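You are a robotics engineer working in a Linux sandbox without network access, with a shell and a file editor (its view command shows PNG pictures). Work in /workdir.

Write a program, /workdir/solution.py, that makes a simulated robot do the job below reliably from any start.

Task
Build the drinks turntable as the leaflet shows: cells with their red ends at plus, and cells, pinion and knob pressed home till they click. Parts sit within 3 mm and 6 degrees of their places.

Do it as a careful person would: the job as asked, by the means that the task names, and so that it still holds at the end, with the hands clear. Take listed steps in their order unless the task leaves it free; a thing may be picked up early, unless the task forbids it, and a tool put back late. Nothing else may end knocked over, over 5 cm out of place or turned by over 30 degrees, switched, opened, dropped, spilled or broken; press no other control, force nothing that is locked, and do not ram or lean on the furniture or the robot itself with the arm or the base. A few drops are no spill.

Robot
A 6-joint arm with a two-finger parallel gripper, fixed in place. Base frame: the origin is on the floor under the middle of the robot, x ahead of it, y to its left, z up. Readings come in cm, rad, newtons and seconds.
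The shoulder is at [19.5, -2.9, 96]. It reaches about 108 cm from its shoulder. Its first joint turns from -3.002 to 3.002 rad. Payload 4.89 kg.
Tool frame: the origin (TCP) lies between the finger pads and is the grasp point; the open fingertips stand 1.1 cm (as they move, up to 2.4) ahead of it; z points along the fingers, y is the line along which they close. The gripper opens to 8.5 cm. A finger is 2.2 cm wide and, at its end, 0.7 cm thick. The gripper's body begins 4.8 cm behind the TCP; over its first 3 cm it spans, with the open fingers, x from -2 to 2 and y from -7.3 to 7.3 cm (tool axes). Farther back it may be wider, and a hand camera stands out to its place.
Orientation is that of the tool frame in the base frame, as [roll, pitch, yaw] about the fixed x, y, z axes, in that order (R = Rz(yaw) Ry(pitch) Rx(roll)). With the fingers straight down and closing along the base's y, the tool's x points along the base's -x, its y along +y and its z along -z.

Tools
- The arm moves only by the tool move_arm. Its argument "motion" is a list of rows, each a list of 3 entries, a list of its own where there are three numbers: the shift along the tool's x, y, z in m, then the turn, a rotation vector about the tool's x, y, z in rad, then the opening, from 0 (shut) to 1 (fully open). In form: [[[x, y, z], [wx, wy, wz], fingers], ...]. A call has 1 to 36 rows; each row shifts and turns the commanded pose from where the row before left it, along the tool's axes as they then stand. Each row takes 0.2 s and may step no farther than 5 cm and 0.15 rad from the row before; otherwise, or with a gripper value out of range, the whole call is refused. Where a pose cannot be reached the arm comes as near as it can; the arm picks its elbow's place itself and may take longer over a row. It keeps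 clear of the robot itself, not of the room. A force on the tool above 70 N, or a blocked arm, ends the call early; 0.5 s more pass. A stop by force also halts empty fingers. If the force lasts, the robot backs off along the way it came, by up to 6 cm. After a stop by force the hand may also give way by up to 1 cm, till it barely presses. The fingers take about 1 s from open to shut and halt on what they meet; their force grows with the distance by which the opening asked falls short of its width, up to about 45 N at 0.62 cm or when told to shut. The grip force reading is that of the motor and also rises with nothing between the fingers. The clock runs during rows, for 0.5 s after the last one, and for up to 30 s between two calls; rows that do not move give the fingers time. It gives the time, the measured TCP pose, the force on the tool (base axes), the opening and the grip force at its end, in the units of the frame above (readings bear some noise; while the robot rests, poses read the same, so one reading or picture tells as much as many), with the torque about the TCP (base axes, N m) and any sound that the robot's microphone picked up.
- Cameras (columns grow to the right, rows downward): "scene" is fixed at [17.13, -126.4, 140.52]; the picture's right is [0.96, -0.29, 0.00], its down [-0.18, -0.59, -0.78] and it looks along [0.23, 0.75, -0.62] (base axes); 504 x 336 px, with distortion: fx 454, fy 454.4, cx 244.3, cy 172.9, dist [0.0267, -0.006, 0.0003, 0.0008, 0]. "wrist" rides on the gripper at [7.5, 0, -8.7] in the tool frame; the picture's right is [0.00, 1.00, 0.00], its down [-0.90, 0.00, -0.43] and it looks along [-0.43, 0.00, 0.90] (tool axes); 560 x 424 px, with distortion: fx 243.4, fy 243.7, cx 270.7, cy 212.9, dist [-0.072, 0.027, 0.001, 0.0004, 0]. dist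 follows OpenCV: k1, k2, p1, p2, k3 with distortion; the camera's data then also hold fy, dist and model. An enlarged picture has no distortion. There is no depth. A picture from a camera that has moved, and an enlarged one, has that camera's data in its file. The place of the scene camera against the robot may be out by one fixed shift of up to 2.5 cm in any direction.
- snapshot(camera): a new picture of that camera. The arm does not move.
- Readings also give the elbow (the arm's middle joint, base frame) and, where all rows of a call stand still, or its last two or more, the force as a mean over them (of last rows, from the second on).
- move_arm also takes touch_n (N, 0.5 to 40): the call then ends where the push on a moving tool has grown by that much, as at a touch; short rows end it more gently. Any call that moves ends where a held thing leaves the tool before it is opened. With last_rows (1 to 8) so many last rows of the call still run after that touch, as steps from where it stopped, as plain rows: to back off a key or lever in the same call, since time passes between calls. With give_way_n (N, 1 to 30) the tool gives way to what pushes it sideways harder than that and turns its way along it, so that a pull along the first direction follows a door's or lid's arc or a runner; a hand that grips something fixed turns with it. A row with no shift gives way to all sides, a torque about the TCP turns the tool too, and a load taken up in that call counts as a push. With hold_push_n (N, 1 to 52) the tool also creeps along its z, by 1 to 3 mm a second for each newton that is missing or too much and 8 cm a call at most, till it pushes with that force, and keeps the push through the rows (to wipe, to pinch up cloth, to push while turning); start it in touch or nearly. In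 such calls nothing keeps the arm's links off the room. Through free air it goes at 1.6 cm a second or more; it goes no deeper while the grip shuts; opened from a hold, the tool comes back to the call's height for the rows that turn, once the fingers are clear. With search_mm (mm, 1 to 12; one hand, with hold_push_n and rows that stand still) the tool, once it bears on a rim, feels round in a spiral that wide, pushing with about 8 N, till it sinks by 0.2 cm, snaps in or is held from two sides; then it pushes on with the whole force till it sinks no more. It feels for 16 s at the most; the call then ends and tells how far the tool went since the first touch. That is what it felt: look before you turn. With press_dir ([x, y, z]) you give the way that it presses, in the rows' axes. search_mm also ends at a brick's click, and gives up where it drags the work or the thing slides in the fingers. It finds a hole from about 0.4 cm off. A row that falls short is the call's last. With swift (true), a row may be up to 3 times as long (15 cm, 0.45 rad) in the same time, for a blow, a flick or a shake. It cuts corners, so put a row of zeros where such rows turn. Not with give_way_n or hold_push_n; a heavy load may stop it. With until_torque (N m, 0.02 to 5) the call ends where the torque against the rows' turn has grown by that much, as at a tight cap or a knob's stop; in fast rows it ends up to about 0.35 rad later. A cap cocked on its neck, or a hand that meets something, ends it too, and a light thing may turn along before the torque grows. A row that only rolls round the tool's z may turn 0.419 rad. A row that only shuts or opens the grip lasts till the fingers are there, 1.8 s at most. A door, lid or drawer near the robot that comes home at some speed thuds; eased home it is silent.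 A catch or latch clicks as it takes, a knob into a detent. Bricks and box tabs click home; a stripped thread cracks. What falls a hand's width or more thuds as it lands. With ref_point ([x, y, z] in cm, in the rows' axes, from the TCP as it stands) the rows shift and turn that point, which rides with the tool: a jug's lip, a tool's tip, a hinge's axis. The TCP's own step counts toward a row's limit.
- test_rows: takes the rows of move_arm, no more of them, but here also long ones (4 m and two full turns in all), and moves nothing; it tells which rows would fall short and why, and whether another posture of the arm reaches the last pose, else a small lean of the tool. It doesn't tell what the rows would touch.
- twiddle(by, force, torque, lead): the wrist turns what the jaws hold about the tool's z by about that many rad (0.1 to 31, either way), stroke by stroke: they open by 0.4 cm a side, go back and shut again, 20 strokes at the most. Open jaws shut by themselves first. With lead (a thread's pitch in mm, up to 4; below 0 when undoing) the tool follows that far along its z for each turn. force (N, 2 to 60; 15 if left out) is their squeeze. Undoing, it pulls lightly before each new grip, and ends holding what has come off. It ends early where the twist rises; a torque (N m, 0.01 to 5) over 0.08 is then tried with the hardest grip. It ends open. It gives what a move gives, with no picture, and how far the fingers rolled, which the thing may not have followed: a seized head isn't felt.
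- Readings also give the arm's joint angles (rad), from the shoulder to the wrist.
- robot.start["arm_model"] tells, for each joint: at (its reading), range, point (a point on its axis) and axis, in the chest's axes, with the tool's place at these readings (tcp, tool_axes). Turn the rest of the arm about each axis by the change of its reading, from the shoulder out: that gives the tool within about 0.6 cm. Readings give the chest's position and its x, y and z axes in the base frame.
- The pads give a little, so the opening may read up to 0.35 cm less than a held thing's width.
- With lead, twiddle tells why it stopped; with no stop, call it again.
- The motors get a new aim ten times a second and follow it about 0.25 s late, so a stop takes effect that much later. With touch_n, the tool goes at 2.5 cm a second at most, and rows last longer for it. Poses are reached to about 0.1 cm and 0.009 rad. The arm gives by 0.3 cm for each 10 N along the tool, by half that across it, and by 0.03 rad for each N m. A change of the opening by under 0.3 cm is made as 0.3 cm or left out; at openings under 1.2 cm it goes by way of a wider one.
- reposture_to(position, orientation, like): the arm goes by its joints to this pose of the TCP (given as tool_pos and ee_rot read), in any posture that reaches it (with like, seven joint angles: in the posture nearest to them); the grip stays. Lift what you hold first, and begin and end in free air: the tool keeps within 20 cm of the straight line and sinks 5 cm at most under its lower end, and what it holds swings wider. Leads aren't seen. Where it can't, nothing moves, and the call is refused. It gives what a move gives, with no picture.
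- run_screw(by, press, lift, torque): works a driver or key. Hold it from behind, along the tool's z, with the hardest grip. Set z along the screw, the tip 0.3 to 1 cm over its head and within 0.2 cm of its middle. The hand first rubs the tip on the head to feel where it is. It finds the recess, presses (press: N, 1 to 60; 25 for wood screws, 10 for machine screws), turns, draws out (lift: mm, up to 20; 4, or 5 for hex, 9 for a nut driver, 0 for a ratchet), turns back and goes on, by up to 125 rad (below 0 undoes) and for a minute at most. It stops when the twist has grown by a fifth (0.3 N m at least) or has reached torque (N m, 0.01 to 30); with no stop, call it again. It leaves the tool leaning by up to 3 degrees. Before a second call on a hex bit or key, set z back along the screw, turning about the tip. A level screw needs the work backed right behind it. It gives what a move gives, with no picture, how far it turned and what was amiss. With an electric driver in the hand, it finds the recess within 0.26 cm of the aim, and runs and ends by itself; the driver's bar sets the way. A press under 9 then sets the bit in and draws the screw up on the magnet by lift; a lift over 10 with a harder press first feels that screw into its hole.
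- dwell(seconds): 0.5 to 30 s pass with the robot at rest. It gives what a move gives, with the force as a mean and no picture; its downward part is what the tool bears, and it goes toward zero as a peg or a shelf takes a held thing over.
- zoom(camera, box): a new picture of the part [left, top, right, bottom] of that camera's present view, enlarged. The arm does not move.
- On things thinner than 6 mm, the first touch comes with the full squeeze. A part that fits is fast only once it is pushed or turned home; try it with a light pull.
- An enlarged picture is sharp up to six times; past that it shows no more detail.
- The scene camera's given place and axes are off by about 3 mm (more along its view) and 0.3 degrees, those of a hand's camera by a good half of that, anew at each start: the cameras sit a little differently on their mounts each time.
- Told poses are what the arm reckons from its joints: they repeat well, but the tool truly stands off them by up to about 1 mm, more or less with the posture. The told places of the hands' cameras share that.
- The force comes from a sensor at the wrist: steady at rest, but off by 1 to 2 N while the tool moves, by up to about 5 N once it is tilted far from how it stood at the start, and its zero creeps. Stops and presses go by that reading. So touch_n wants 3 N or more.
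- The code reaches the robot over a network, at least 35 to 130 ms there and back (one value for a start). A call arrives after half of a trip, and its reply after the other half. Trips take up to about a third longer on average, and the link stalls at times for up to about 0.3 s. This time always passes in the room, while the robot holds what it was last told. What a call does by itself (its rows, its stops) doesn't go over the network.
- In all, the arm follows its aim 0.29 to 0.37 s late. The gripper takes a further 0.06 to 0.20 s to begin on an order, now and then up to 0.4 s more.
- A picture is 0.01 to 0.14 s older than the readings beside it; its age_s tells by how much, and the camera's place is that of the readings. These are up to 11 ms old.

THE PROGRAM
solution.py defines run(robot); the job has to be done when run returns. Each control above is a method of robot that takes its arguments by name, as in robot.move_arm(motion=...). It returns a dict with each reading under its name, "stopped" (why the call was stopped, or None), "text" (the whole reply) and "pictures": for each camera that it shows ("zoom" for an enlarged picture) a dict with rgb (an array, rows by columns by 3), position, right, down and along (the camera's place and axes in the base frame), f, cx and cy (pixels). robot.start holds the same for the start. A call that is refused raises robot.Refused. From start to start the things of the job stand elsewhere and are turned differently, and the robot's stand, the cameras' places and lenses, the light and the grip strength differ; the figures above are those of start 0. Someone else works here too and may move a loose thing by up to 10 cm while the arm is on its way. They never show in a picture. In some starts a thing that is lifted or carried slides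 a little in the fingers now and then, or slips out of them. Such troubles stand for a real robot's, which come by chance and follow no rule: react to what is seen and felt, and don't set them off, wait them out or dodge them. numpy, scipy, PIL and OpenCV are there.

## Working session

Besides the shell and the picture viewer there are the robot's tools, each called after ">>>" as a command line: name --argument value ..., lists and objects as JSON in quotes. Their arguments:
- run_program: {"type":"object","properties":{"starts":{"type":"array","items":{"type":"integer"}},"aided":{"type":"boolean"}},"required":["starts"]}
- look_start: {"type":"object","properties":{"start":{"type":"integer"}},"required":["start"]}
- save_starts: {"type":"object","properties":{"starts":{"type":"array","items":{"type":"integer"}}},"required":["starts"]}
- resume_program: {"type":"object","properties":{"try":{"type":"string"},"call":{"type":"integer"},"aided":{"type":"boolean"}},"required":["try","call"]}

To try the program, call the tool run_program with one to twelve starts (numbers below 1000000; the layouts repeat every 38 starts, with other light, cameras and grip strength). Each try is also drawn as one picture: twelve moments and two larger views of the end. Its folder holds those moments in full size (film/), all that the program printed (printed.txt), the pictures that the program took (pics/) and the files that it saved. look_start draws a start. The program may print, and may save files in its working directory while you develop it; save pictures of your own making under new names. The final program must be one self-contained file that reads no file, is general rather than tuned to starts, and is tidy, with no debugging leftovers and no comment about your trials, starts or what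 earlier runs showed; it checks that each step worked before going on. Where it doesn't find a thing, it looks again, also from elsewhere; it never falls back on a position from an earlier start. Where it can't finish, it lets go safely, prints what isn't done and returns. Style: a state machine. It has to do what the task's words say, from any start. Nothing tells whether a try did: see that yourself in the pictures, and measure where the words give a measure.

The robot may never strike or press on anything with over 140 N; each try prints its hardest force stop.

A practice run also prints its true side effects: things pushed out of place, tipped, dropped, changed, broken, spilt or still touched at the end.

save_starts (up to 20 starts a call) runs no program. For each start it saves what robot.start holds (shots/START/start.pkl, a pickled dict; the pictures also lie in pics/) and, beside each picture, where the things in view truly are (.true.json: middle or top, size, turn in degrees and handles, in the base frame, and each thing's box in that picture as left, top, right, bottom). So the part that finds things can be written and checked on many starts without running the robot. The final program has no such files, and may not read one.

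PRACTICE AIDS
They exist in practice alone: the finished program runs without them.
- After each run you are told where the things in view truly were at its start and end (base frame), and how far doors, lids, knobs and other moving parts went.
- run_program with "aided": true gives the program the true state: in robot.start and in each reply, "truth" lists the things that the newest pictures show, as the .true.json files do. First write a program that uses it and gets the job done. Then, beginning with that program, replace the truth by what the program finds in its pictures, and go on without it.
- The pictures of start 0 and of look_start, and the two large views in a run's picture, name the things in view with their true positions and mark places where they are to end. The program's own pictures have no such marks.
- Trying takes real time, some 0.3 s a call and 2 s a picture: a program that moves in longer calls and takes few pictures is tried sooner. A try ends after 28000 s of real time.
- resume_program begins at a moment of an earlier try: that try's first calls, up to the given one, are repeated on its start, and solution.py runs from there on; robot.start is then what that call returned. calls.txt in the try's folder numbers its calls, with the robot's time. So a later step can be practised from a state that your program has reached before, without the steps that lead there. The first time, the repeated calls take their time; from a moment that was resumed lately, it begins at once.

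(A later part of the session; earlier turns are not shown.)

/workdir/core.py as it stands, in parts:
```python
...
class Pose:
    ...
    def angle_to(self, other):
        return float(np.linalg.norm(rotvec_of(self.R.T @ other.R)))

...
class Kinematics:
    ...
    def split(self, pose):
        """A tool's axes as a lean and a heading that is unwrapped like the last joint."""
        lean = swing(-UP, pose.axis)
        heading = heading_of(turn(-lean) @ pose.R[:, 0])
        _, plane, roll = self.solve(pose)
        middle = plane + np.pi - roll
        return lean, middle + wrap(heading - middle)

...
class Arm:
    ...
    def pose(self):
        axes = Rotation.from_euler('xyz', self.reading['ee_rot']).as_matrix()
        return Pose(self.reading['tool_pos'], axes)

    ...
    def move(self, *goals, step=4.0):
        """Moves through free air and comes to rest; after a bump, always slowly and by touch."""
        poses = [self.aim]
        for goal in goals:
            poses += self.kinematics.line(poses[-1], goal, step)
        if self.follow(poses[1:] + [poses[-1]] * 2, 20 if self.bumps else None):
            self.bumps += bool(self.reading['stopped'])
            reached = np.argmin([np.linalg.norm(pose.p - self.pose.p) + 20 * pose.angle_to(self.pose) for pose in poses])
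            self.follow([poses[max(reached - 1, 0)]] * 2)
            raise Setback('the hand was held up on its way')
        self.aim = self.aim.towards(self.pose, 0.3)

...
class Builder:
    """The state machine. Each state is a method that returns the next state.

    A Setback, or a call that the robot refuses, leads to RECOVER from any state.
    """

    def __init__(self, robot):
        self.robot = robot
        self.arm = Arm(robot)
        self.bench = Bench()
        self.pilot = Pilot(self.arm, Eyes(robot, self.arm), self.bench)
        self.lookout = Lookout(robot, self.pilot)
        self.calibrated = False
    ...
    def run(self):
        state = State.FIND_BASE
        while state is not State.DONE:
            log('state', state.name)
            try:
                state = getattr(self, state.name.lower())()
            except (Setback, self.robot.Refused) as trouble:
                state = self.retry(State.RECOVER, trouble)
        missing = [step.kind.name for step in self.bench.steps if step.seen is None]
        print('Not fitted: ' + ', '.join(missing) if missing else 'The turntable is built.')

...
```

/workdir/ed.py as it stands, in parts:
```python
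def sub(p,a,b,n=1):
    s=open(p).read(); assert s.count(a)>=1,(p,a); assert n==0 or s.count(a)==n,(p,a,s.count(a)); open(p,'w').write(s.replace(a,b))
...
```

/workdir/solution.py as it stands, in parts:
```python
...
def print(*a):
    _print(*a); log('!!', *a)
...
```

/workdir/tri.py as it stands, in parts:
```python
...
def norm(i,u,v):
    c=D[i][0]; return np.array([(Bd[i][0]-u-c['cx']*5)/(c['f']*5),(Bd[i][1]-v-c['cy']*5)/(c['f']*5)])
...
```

```bash
cd /workdir; cat src/h_room.py src/i_parts.py
```

```text
# ---------------------------------------------------------------- what stands in the hand's way


def edge_pixels(view, spacing):
    """Pixels on the picture's edges, one at the most to each square of the given side."""
    slope = np.hypot(cv2.Sobel(view.brightness, -1, 1, 0), cv2.Sobel(view.brightness, -1, 0, 1)) / 8
    rows, columns = np.array(slope.shape) // spacing
    squares = slope[:rows * spacing, :columns * spacing].reshape(rows, spacing, columns, spacing)
    squares = squares.transpose(0, 2, 1, 3).reshape(rows, columns, -1)
    row, column = np.nonzero(squares.max(axis=2) > 0.015)
    down, right = np.divmod(squares.argmax(axis=2)[row, column], spacing)
    pixels = np.column_stack([column * spacing + right, row * spacing + down]).astype(float)
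    return pixels[~view.behind_fingers(view.camera.p + 30 * view.rays(pixels))]


def raised_points(view, others, table):
    """Points above the table, from the edges in one picture matched in pictures beside it."""
    steps = np.arange(-4, 5, 2)
    patches = edge_pixels(view, 5)[:, None] + np.stack(np.meshgrid(steps, steps), -1).reshape(-1, 2)

    def pattern(picture, pixels):
        values = picture.sample(pixels, picture.brightness)
        values -= values.mean(axis=1, keepdims=True)
        return values / (np.linalg.norm(values, axis=1, keepdims=True) + 0.01)

    own = pattern(view, patches)
    ground = view.on_plane(patches, table) - view.camera.p
    depth = view.camera.p[2] - table
    shares = 1 / np.linspace(0.4, depth / max(depth - 27, 10), 90)
    match = np.array([np.min([np.sum(own * pattern(other, other.project(view.camera.p + share * ground)), axis=1)
                              for other in others], axis=0) for share in shares])
    best = match.argmax(axis=0)
    rival = np.where(np.abs(np.arange(len(shares))[:, None] - best) > 4, match, 0).max(axis=0)
    points = view.camera.p + shares[best, None] * ground.mean(axis=1)
    sure = (match.max(axis=0) > 0.85) & (match.max(axis=0) > rival + 0.15)
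    return points[sure & (points[:, 2] > table + 4.5)]


def clustered(points):
    """Those of the points that have a few others close by."""
    return points[KDTree(points).query_ball_point(points, 2.5, return_length=True) > 3]


class Leaflet:
    """An A3 sheet that leans on a stand, from points in its plane and views that show its sides.

    Its frame: the origin is the middle of its foot, y runs up the sheet and z faces the reader.
    """

    HALF_WIDTH, LENGTH, LEAN, TO_WALL = 21.0, 31.5, np.radians(30), 27.0

    def __init__(self, points, table, views):
        def offsets(heading):
            return points @ hand_down(heading, self.LEAN)[:, 0]

        facing = min(headings(720), key=lambda heading: np.var(offsets(heading)))
        normal, along = hand_down(facing, self.LEAN)[:, 0], level(facing + np.pi / 2)
        upward, middle = np.cross(normal, along), points.mean(axis=0)
        self.frame = Pose(middle - upward * (middle[2] - table) / upward[2],
                          np.column_stack([along, upward, normal]))
        places, half = np.arange(-50, 50, 0.25), round(4 * self.HALF_WIDTH)
        edges = self.edge_scores(places, views)
        sides, within = np.roll(edges, half) + np.roll(edges, -half), maximum_filter1d(edges, 2 * half - 16)
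        inside = np.sum(np.abs((points - middle) @ along - places[:, None]) < self.HALF_WIDTH + 0.5, axis=1)
        scores = sides - 2 * within + 2 * inside / inside.max()
        self.frame = self.frame.shifted(places[half + scores[half:-half].argmax()] * along)
        self.backward = -level(facing)

    def holds(self, points, thickness):
        x, _, z = self.frame.inverse()(points).T
        return (np.abs(x) < self.HALF_WIDTH + 1) & (np.abs(z) < thickness)

    def edge_scores(self, places, views):
        """For each place along the foot, how clearly the views show an edge that runs up from it."""
        x, y = np.meshgrid(places, np.arange(1, self.LENGTH - 2), indexing='ij')
        lines = self.frame(np.stack([x, y, 0 * x], -1))
        total, count = 0, 20
        for view in views:
            left, right = (np.median([view.colours(lines + side * k * self.frame.R[:, 0]) for k in (0.3, 0.6, 0.9)],
                                     axis=0) for side in (1, -1))
            shown = view.inside(view.project(lines), 8) & ~view.behind_fingers(lines)
            total += np.sum(shown * np.minimum(np.linalg.norm(left - right, axis=2) / 0.25, 1), axis=1)
            count += shown.sum(axis=1)
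        return total / count

    def points(self):
        """Points on the sheet, on the sides of its stand and on the wall that it is taken to stand before."""
        x, y = np.meshgrid(np.arange(-self.HALF_WIDTH, self.HALF_WIDTH + 0.5), np.arange(0.5, self.LENGTH + 0.5))
        sheet = self.frame(np.stack([x, y, 0 * x], -1))
        sides = sheet[:, [0, -1]].reshape(-1, 3)
        below = np.vstack([sides - drop * UP for drop in np.arange(1.5, self.LENGTH, 1.5)])
        wall = [self.frame([x, 0, 0]) + self.TO_WALL * self.backward + z * UP
                for x in np.arange(-34, 35, 2) for z in np.arange(1, 60, 2)]
        return np.vstack([sheet.reshape(-1, 3), below[below[:, 2] > self.frame.p[2]], wall])

    def shuts_off(self, point):
        """Whether a place lies under the stand or close to the wall."""
        behind, aside = (point - self.frame.p) @ self.backward, abs(self.frame.inverse()(point)[0])
        return behind > (1 if aside < self.HALF_WIDTH - 1 else self.TO_WALL - 4)

    def hides(self, points, eye):
        points, eye = self.frame.inverse()(points), self.frame.inverse()(eye)
        behind = points[..., 2] * eye[2] < 0
        met = eye + (points - eye) * eye[2] / np.where(behind, eye[2] - points[..., 2], 1)[..., None]
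        return behind & (np.abs(met[..., 0]) < self.HALF_WIDTH) & (0 < met[..., 1]) & (met[..., 1] < self.LENGTH)


def densest(points, radius):
    """The most points that lie within the radius of one of them."""
    return points[max(KDTree(points).query_ball_point(points[::3], radius), key=len)]


def find_leaflets(points, table, views):
    """The leaflets among raised points."""
    normals = np.array([hand_down(heading, Leaflet.LEAN)[:, 0] for heading in headings(180)])
    leaflets = []
    while len(points) >= 20:
        group = densest(points, 12)
        offsets = normals @ group.T
        slabs = np.round((offsets - offsets.min()) / 0.3).astype(int)
        votes = uniform_filter1d([np.bincount(row, minlength=slabs.max() + 1) * 1.0 for row in slabs], 5)
        normal, slab = np.unravel_index(votes.argmax(), votes.shape)
        sheet = group[np.abs(slabs[normal] - slab) <= 2]
        if len(sheet) < 20 or np.ptp(sheet[:, 2]) < 6:
            break
        rough = Leaflet(sheet, table, views)
        leaflet = Leaflet(points[rough.holds(points, 0.8)], table, views)
        if all(flat_distance(leaflet.frame.p, other.frame.p) > 2 * Leaflet.HALF_WIDTH for other in leaflets):
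            leaflets.append(leaflet)
        points = points[~(rough.holds(points, 3.0) | leaflet.holds(points, 3.0))]
    return leaflets


def with_margin(points, margin):
    return np.column_stack([points, np.full(len(points), margin)])


class Hand:
    """The gripper at some opening, with its camera and, if it counts, what it holds (shape, pose)."""

    CAMERA_AND_WRIST = np.array([[[3, -3, -15], [11, 3, -7]], [[-5, -5, -32], [5, 5, -16]]], float)

    def __init__(self, opening, load=None):
        self.boxes = np.vstack([hand_boxes(opening), self.CAMERA_AND_WRIST])
        self.load = load
        corners = [corner for low, high in self.boxes for corner in itertools.product(*zip(low, high))]
        self.hull = np.vstack([corners] + ([load[1](load[0].points)] if load else []))

    def hang(self, axes):
        """How far below the TCP the hand ends when the tool has these axes."""
        return float(-np.min(self.hull @ axes[2]))

    def clearance(self, things, tool):
        """The least gap between the hand and things (x, y, z, margin)."""
        things = things[np.hypot(*(things[:, :2] - tool.p[:2]).T) < 24 + 12 * np.hypot(*tool.axis[:2])]
        if len(things) == 0:
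            return np.inf
        points = tool.inverse()(things[:, :3])
        gaps = np.maximum(self.boxes[:, :1] - points, points - self.boxes[:, 1:]).max(axis=2).min(axis=0)
        if self.load:
            shape, held = self.load
            x, y, z = held.inverse()(points).T
            beyond = [np.hypot(x, y) - shape.radius, shape.bottom - z, z - shape.top]
            gaps = np.minimum(gaps, np.max(beyond, axis=0))
        return float(np.min(gaps - things[:, 3]))
# ---------------------------------------------------------------- the kinds of part and their seats

LEANS = (0, 0.1, -0.1, 0.2, -0.2)
PITCHES = (0, 0.15, -0.15, 0.3, -0.3, 0.5, -0.5, 0.7, 0.9)
SEAT_TOLERANCE = 0.33
TILT_TOLERANCE = np.radians(6)


@dataclass
class Grasp:
    """A tool pose at which to shut the fingers, the part's width there and the room left beside it."""

    tool: Pose
    width: float
    room: float = 1.3

    @property
    def opening(self):
        return self.width + self.room

    def holds(self, opening):
        """Whether fingers that have shut to this opening have the part between them."""
        return self.width - min(0.45, 0.6 * self.width) < opening < self.width + 0.3


def pinch(tips, axes, width):
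    """The grasp whose shut fingertips come to a point."""
    return Grasp(Pose(tips - axes[:, 2] * tip_reach(width), axes), width)


@dataclass(eq=False)
class Kind:
    """A kind of part.

    width: its thickness between the fingers. tips: where on it the fingertips go.
    entry: how far above its seat it first meets the base. catch: from how far above
    its seat it may need a push. clicks: whether it has to be pressed home.
    pace: cm a row while it is carried. hover: how far above its entry it is carried to.
    rooms: the gaps that the open fingers may leave beside it. tilts: how it may lie after a fall.
    """

    name: str
    shape: Shape
    scorer: object
    width: float
    tips: float
    entry: float
    catch: float = 0.3
    clicks: bool = False

    pace = 3.0
    hover = 1.0
    rooms = (1.3, 0.7)
    tilts = (0, 0.4, 0.8)

    def resting(self, ground, axis):
        """The pose in which the part, with its axis so, rests over a point of the ground."""
        pose = along_axis(np.zeros(3), axis)
        middle, lowest = pose(self.shape.middle), pose(self.shape.points)[:, 2].min()
        return pose.shifted(ground - [middle[0], middle[1], lowest])

    def likeliest(self, ground, views):
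        """A first guess at the pose of a part that the views show at a point of the ground."""
        return self.guesses(ground)[0]

    def misfit(self, axis):
        """How far an axis is from the way the part should lie to be taken to its seat."""
        return angle_between(axis, self.righted(axis))

    def odd_guesses(self, ground):
        """Poses in which the part may have come to rest after a fall."""
        usual = self.guesses(ground)[0].axis
        slants = [angle_between(usual, UP) + tilt for tilt in self.tilts]
        return [self.resting(ground, np.cos(slant) * UP + np.sin(slant) * level(heading))
                for slant in slants for heading in headings(1 + int(24 * abs(np.sin(slant))))]

    def sections(self):
        """The places on its axis at which the part is at its widest."""
        return [self.shape.teeth[3] / 2 if self.shape.teeth else self.shape.middle[2]]

    def spans(self, part):
        """The level lines (middle, direction, width) across the part's widest section, or end to end."""
        shape, sideways = self.shape, level(heading_of(part.axis) + np.pi / 2)
        spans = [(part([0, 0, section]), turn(spin * part.axis) @ sideways, 2 * shape.radius)
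                 for spin, section in itertools.product(headings(24), self.sections())]
        spans += [(part(shape.middle), side * part.axis, shape.top - shape.bottom) for side in (1, -1)]
        return [span for span in spans if abs(span[1][2]) < 0.27]

    def rough_grasps(self, part):
        """Pinches on the part however it lies, if need be by the pads' corners: enough to lay it down anew."""
        ground = part(self.shape.points)[:, 2].min()
        for (centre, y, width), pitch in itertools.product(self.spans(part), PITCHES):
            axes = hand_down(heading_of(y) + np.pi / 2) @ turn([-np.arcsin(y[2]), 0, 0]) @ turn([0, pitch, 0])
            corner = FINGER_HALF_WIDTH * abs(axes[2, 0]) + (width / 2 + 1.4) * abs(y[2])
            for offset in (0, 0.35, 0.7):
                middle = centre + offset * np.sign(axes[2, 0]) * axes[:, 0]
                past = min(0.5, (middle[2] - ground - corner - 0.15) / abs(axes[2, 2]))
                if past > 0.2:
                    yield pinch(middle + past * axes[:, 2], axes, width)
                    break

    def laying_axes(self, held, hand, heading):
        """The tool axes with which the hand lays the held part down most nearly as it should lie."""
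        options = []
        for pitch in PITCHES:
            axes = hand_down(heading, pitch)
            axis = axes @ held.axis
            axes = turn(swing(axis, self.righted(axis)) * min(1, 0.15 / (self.misfit(axis) + 1e-9))) @ axes
            if hand.hang(axes) < -np.min(held(self.shape.points) @ axes[2]):
                options.append(axes)
        return min(options, key=lambda axes: self.misfit(axes @ held.axis), default=None)

    def aligned(self, axes, held, seat):
        """The tool pose, with axes near the given ones, that puts the held part in the seat."""
        axis = axes @ held.axis
        axes = turn(swing(axis, seat.axis * np.sign(axis @ seat.axis))) @ axes
        return Pose(seat.p - axes @ held.p, axes)

    def held_by(self, tool, part):
        """The part's pose in the hand once the fingers have shut."""
        return tool.inverse() @ part

    def pads(self, tool):
        return tool([0, 0, tip_reach(self.width) - 0.5])

    def fit_tilted(self, views, pose):
        pose = fit_shape(views[:1], self.shape, pose, STANDING, 0.25).pose
        return fit_shape(views, self.shape, pose, tilting(pose), 0.5)

    def fit_in_hand(self, view, pose):
        fit = fit_shape([view], self.shape, pose, SHIFTING_FREELY, 0.2)
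        tilted = fit_shape([view], self.shape, fit.pose, freedoms(np.eye(3), [view.tool.R[:, 1]]), 0.1)
        return tilted if tilted.support > fit.support + 0.1 else fit

    def right_way_round(self, view, pose):
        return True


class Standing(Kind):
    """Stands on its foot and goes onto an upright shaft."""

    tilts = (0, 0.3, 0.6, 1.0, 1.57, 2.1, 2.7, np.pi)

    def guesses(self, ground):
        return [Pose(ground)]

    def righted(self, axis):
        return UP

    def grasps(self, part, pitches=LEANS):
        """The grasps with which the part could be seated."""
        if self.misfit(part.axis) < 0.6:
            for heading, pitch in itertools.product(headings(24), pitches):
                tips = part.p + part.axis * (self.tips + FINGER_HALF_WIDTH * abs(pitch))
                yield pinch(tips, turn(swing(UP, part.axis)) @ hand_down(heading, pitch), self.width)

    def rough_grasps(self, part):
        return itertools.chain(self.grasps(part, (0.3, -0.3, 0.45, -0.45)), super().rough_grasps(part))

    def places(self, held, seat):
        """The tool poses that put the held part in the seat."""
        return [self.aligned(hand_down(heading), held, seat) for heading in headings(24)]


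class Capped(Standing):
    """A knob, whose ends differ only by the bore in its foot."""

    hover = 3.5

    def right_way_round(self, view, pose):
        eye = pose.inverse()(view.camera.p)
        if eye[2] < self.shape.top + 0.2 * np.linalg.norm(eye):
            return True
        rings = np.array([[radius * level(h) + self.shape.top * UP for h in headings(12)] for radius in (0.2, 0.6)])
        middle, round_it = view.colours(pose(rings))[..., 0]
        return np.quantile(middle, 0.3) > np.median(round_it) - 0.3


class Rimmed(Standing):
    """A wide dish that is pinched by its rim, with one fingertip down on its floor. Its far side may sag."""

    pace = 1.5
    hover = 5.5
    rooms = (1.0,)
    tilts = (0, 0.28)

    def grasps(self, part):
        radius, upright = self.shape.radius - self.width / 2, turn(swing(UP, part.axis))
        for heading, side, lean in itertools.product(headings(36), (1, -1), np.arange(0, 0.2, 0.03)):
            axes = turn(lean * level(heading + np.pi / 2)) @ hand_down(heading + side * np.pi / 2)
            yield pinch(part.p + upright @ (radius * level(heading) + self.tips * UP), upright @ axes, self.width)

    def rough_grasps(self, part):
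        return []

    def held_by(self, tool, part):
        pads = self.pads(tool)
        sag = 0.035 * unit(np.cross(UP, part.p - pads))
        return tool.inverse() @ part.turned(swing(part.axis, -tool.axis) + sag, pads)

    def fit_tilted(self, views, pose):
        """Follows the mat's dark edge first."""
        reaches = views[0].scale_at(pose.p) * np.array([1.5, 1.5, 1.0, 1.0, 0.6, 0.35, 0.2])
        for some in (views[:1], views):
            pose = fit_outline(some, self.shape.mat_outline, pose, tilting(pose), reaches, contrast=0.12).pose
        return fit_shape(views, self.shape, pose, tilting(pose), 0.15)

    def fit_in_hand(self, view, pose):
        """Follows the mat's dark edge first, with the dish hinged between the fingers."""
        shape, pads, (x, y, z) = self.shape, self.pads(view.tool), view.tool.R.T
        fits = []
        for guess in (pose.turned(sag * x, pads) for sag in (0, 0.03, -0.03)):
            for shifts, turns, reaches in (([], [x, z], [12, 6]), ([z], [x, y, z], [6, 3])):
                free = freedoms(shifts, turns, guess.p - pads)
                guess = fit_outline([view], shape.mat_outline, guess, free, reaches, contrast=0.06).pose
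            fits.append(fit_outline([view], shape.outline, guess, freedoms(np.eye(3), [x, y]), [3, 3, 2, 2]))
        if best_fit(fits).support < 0.6:
            hinge = unit(np.cross(UP, pose.p - pads))
            fits += [self.fit_tilted([view], pose.turned(sag * hinge, pads)) for sag in (0.2, 0.4)]
        return best_fit(fits)


class Lying(Kind):
    """Lies on its side and is pinched across its middle."""

    offsets = (0, 0.35, -0.35)
    directions = (1, -1)

    def guesses(self, ground):
        return [self.resting(ground + 0.3 * UP, level(heading))
                for heading in headings(48)[:48 // len(self.directions)]]

    def righted(self, axis):
        return level(heading_of(axis))

    def grasps(self, part):
        for side, roll, pitch, offset in itertools.product((1, -1), LEANS, LEANS, self.offsets):
            x = side * part.axis
            axes = hand_down(heading_of(x), np.arcsin(x[2])) @ turn([roll, 0, 0]) @ turn([0, pitch, 0])
            yield pinch(part.p + offset * part.axis + self.tips * axes[:, 2], axes, self.width)

    def places(self, held, seat):
        side = np.sign(held.axis[0])
        return [self.aligned(hand_down(heading_of(side * direction * seat.axis)), held, seat)
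                .turned(roll * seat.axis, seat.p) for direction in self.directions for roll in LEANS]


class Polarised(Lying):
    """A cell, which goes in only one way round."""

    offsets = (0,)
    directions = (1,)
    tilts = (0, 0.3, -0.3, 0.6, -0.6)

    def likeliest(self, ground, views):
        return max(self.guesses(ground), key=lambda pose: sum(max(redness_ahead(v, pose), 0) for v in views))

    def sections(self):
        return [0, 0.7, -0.7, 1.4, -1.4, 2.1, -2.1, 2.7, -2.7]

    def right_way_round(self, view, pose):
        return redness_ahead(view, pose) > 0.05


CELL = Polarised('cell', CELL_SHAPE, TableMap.cell, width=1.45, tips=0.45, entry=1.35, catch=0.85, clicks=True)
PINION = Standing('pinion', PINION_SHAPE, TableMap.pinion, width=1.4, tips=1.0, entry=1.2, catch=0.45, clicks=True)
BLUE_GEAR = Standing('blue gear', BLUE_SHAPE, TableMap.blue_gear, width=1.5, tips=1.0, entry=1.4)
LARGE_GEAR = Standing('large gear', LARGE_SHAPE, TableMap.large_gear, width=2.0, tips=1.1, entry=1.95)
ROLLER = Lying('roller', ROLLER_SHAPE, TableMap.roller, width=2.1, tips=0.55, entry=1.55)
PLATTER = Rimmed('platter', PLATTER_SHAPE, TableMap.platter, width=0.34, tips=2.0, entry=1.8, catch=0.35)
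KNOB = Capped('knob', KNOB_SHAPE, TableMap.knob, width=2.4, tips=0.6, entry=1.1, catch=0.45, clicks=True)
KINDS = (CELL, PINION, BLUE_GEAR, LARGE_GEAR, ROLLER, PLATTER, KNOB)


@dataclass(eq=False)
class Step:
    """One part to be fitted. The seat, and the pose in which it was seen there, are in the base's frame."""

    kind: Kind
    seat: Pose
    seen: Pose = None
    clicked: bool = False
    setbacks: int = 0

    def fits(self, pose, lift=0.0):
        """Whether a part at this pose sits in the seat, or up to lift cm above it."""
        middle = self.kind.shape.middle
        miss = pose(middle) - self.seat(middle)
        miss[2] -= np.clip(miss[2], 0, lift)
        tilt = angle_between(pose.axis, self.seat.axis)
        return np.linalg.norm(miss) < SEAT_TOLERANCE and tilt < TILT_TOLERANCE + lift / 3


def leaflet_steps():
    cells = [Step(CELL, along_axis([0, y, 1.05], [1, 0, 0])) for y in (4.7, -4.7)]
    gears = [Step(kind, Pose([x, 0, 0])) for kind, x in ((PINION, 6.0), (BLUE_GEAR, 3.5), (LARGE_GEAR, 0))]
    rollers = [Step(ROLLER, along_axis(6.8 * level(h) + 1.6 * UP, level(h))) for h in headings(4) + np.pi / 4]
    return cells + gears + rollers + [Step(PLATTER, Pose([0, 0, 1.0])), Step(KNOB, Pose(KNOB_SEAT))]


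def meshing_turn(gear, pose, mate, mate_pose):
    """The least turn about the upright that brings a gear's teeth between those of its mate."""
    line = heading_of(pose.p - mate_pose.p)
    phase = (mate_pose.heading - line) * mate.teeth[0] + (pose.heading - line - np.pi) * gear.teeth[0]
    return wrap(np.pi - phase) / gear.teeth[0]
```

```bash
cd /workdir; cp -r src src_v6; python3 - <<'P'
from ed import *
sub('src/m_builder.py', """    A Setback, or a call that the robot refuses, leads to RECOVER from any state.
""", """    A Setback, a call that the robot refuses or a picture that can't be worked out leads to RECOVER.
""")
sub('src/m_builder.py', "except (Setback, self.robot.Refused) as trouble:", "except (Setback, self.robot.Refused, ValueError, cv2.error) as trouble:")
sub('src/b_arm.py', """            reached = np.argmin([np.linalg.norm(pose.p - self.pose.p) + 20 * pose.angle_to(self.pose) for pose in poses])
""", """            here = self.pose
            reached = np.argmin([np.linalg.norm(pose.p - here.p) + 20 * pose.angle_to(here) for pose in poses])
""")
P
cat > mkfinal.sh <<'E'
cd /workdir; sh mkcore.sh; python3 - <<'P'
import re, ast
lines = open('core.py').read().split('\n')
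keep = [l for l in lines if not re.match(r'\s*(log|keep)\(', l) and not re.match(r'\s*if .*: log\(', l)]
text = '\n'.join(keep)
ast.parse(text)
open('solution.py', 'w').write(text)
print(len(lines) - len(keep), 'lines stripped;', len(keep), 'left; longest', max(map(len, keep)))
P
python3 -m pyflakes solution.py
E
sh mkfinal.sh; grep -n "log\b\|keep\b\|open(\|pickle\|truth\|print(" solution.py; python3 -m pycodestyle --max-line-length=120 solution.py 2>&1 | head -20; sed -n 1,30p solution.py
```

```text
28 lines stripped; 2490 left; longest 117
415:        return np.log(self.sample(self.project(points)).astype(np.float32) + 10) - self.cast
428:        return np.log(self.smooth + DARK_LEVEL)
507:    keep = view.inside(pixels, 3) & (np.linalg.norm(ahead, axis=1) > 1e-6)
508:    keep &= ~view.behind_fingers(pose(points))
509:    return points[keep], pixels[keep], unit(ahead[keep])[:, ::-1] * [1, -1]
1131:        glare = disc.mean(axis=2) > np.log(250)
1156:    keep = scores > least
1157:    return strongest(maps[0].points.reshape(-1, 3)[keep], scores[keep], apart, 10)
1738:        """Points (x, y, z, margin) on all that the hand should keep clear of, but for its target."""
1839:        """Goes up, across and down to the goal, as high as it takes to keep clear."""
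2250:        print('Not fitted: ' + ', '.join(missing) if missing else 'The turntable is built.')
2254:        print(f'{self.kind.name}: {why}')
python3.13: No module named pycodestyle
"""Builds the drinks turntable in the leaflet's order: cells, gears, rollers, platter, knob.

The hand's camera finds the base and the parts and fits their outlines. Each part is measured
again in the fingers, lowered into its seat by feel, pressed till it clicks where it has to,
and checked by sight before the next one. Builder, at the end, is the state machine.
"""
import copy
import enum
import functools
import itertools
from dataclasses import dataclass

import cv2
import numpy as np
from scipy.ndimage import maximum_filter1d, uniform_filter1d
from scipy.optimize import least_squares
from scipy.spatial import KDTree
from scipy.spatial.transform import Rotation


class Setback(Exception):
    """A step did not work out. The message tells what was seen or felt."""


# ---------------------------------------------------------------- geometry (cm, rad)

UP = np.array([0.0, 0.0, 1.0])
def unit(v):
python3.13: No module named pyflakes
```

```bash
cd /workdir; python3 - <<'P'
import ast, re, collections
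src = open('core.py').read()
lines = src.split('\n')
src = '\n'.join(l for l in lines if not re.match(r'\s*(log|keep)\(', l) and not re.match(r'\s*if .*: log\(', l))
tree = ast.parse(src)
names = collections.Counter(re.findall(r'[A-Za-z_]\w*', src))
defs = []
for node in ast.walk(tree):
    if isinstance(node, (ast.FunctionDef, ast.ClassDef)):
        defs.append(node.name)
    if isinstance(node, ast.Assign):
        for t in node.targets:
            for n in ast.walk(t):
                if isinstance(n, ast.Name): defs.append(n.id)
                if isinstance(n, ast.Attribute): defs.append(n.attr)
print('defined once only:', sorted({d for d in defs if names[d] == 1}))
# unused locals / args
for fn in ast.walk(tree):
    if isinstance(fn, ast.FunctionDef):
        stores = {n.id for n in ast.walk(fn) if isinstance(n, ast.Name) and isinstance(n.ctx, ast.Store)} | {a.arg for a in fn.args.args}
        loads = {n.id for n in ast.walk(fn) if isinstance(n, ast.Name) and isinstance(n.ctx, ast.Load)}
        un = stores - loads - {'_', 'self'}
        if un: print(fn.name, fn.lineno, un)
P
```

```text
defined once only: ['__call__', '__matmul__', 'carry', 'check', 'find_part', 'finish', 'give_up', 'inspect', 'recover', 'set_down']
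outline 887 {'teeth'}
likeliest 1396 {'views'}
right_way_round 1469 {'pose', 'view'}
righted 1481 {'axis'}
rough_grasps 1527 {'part'}
```

```bash
cd /workdir; cat > t_lint.py <<'P'
import symtable, builtins, importlib.util, ast
src = open('solution.py').read()
spec = importlib.util.spec_from_file_location('solution', 'solution.py'); m = importlib.util.module_from_spec(spec)
import sys; sys.modules['solution'] = m; spec.loader.exec_module(m)
used = set()
def walk(t):
    for s in t.get_symbols():
        if s.is_global() and s.is_referenced():
            used.add(s.get_name())
            if not hasattr(m, s.get_name()) and not hasattr(builtins, s.get_name()):
                print('undefined', s.get_name(), 'in', t.get_name())
    for c in t.get_children(): walk(c)
walk(symtable.symtable(src, 'solution.py', 'exec'))
print('unused globals', [n for n in vars(m) if not n.startswith('__') and n not in used])
print('trailing spaces', [i+1 for i,l in enumerate(src.split('\n')) if l != l.rstrip()])
P
python3 t_lint.py
```

```text
undefined x0 in top
undefined x1 in top
undefined y0 in top
undefined y1 in top
undefined z in top
undefined x in top
undefined y in top
unused globals ['run']
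trailing spaces []
```

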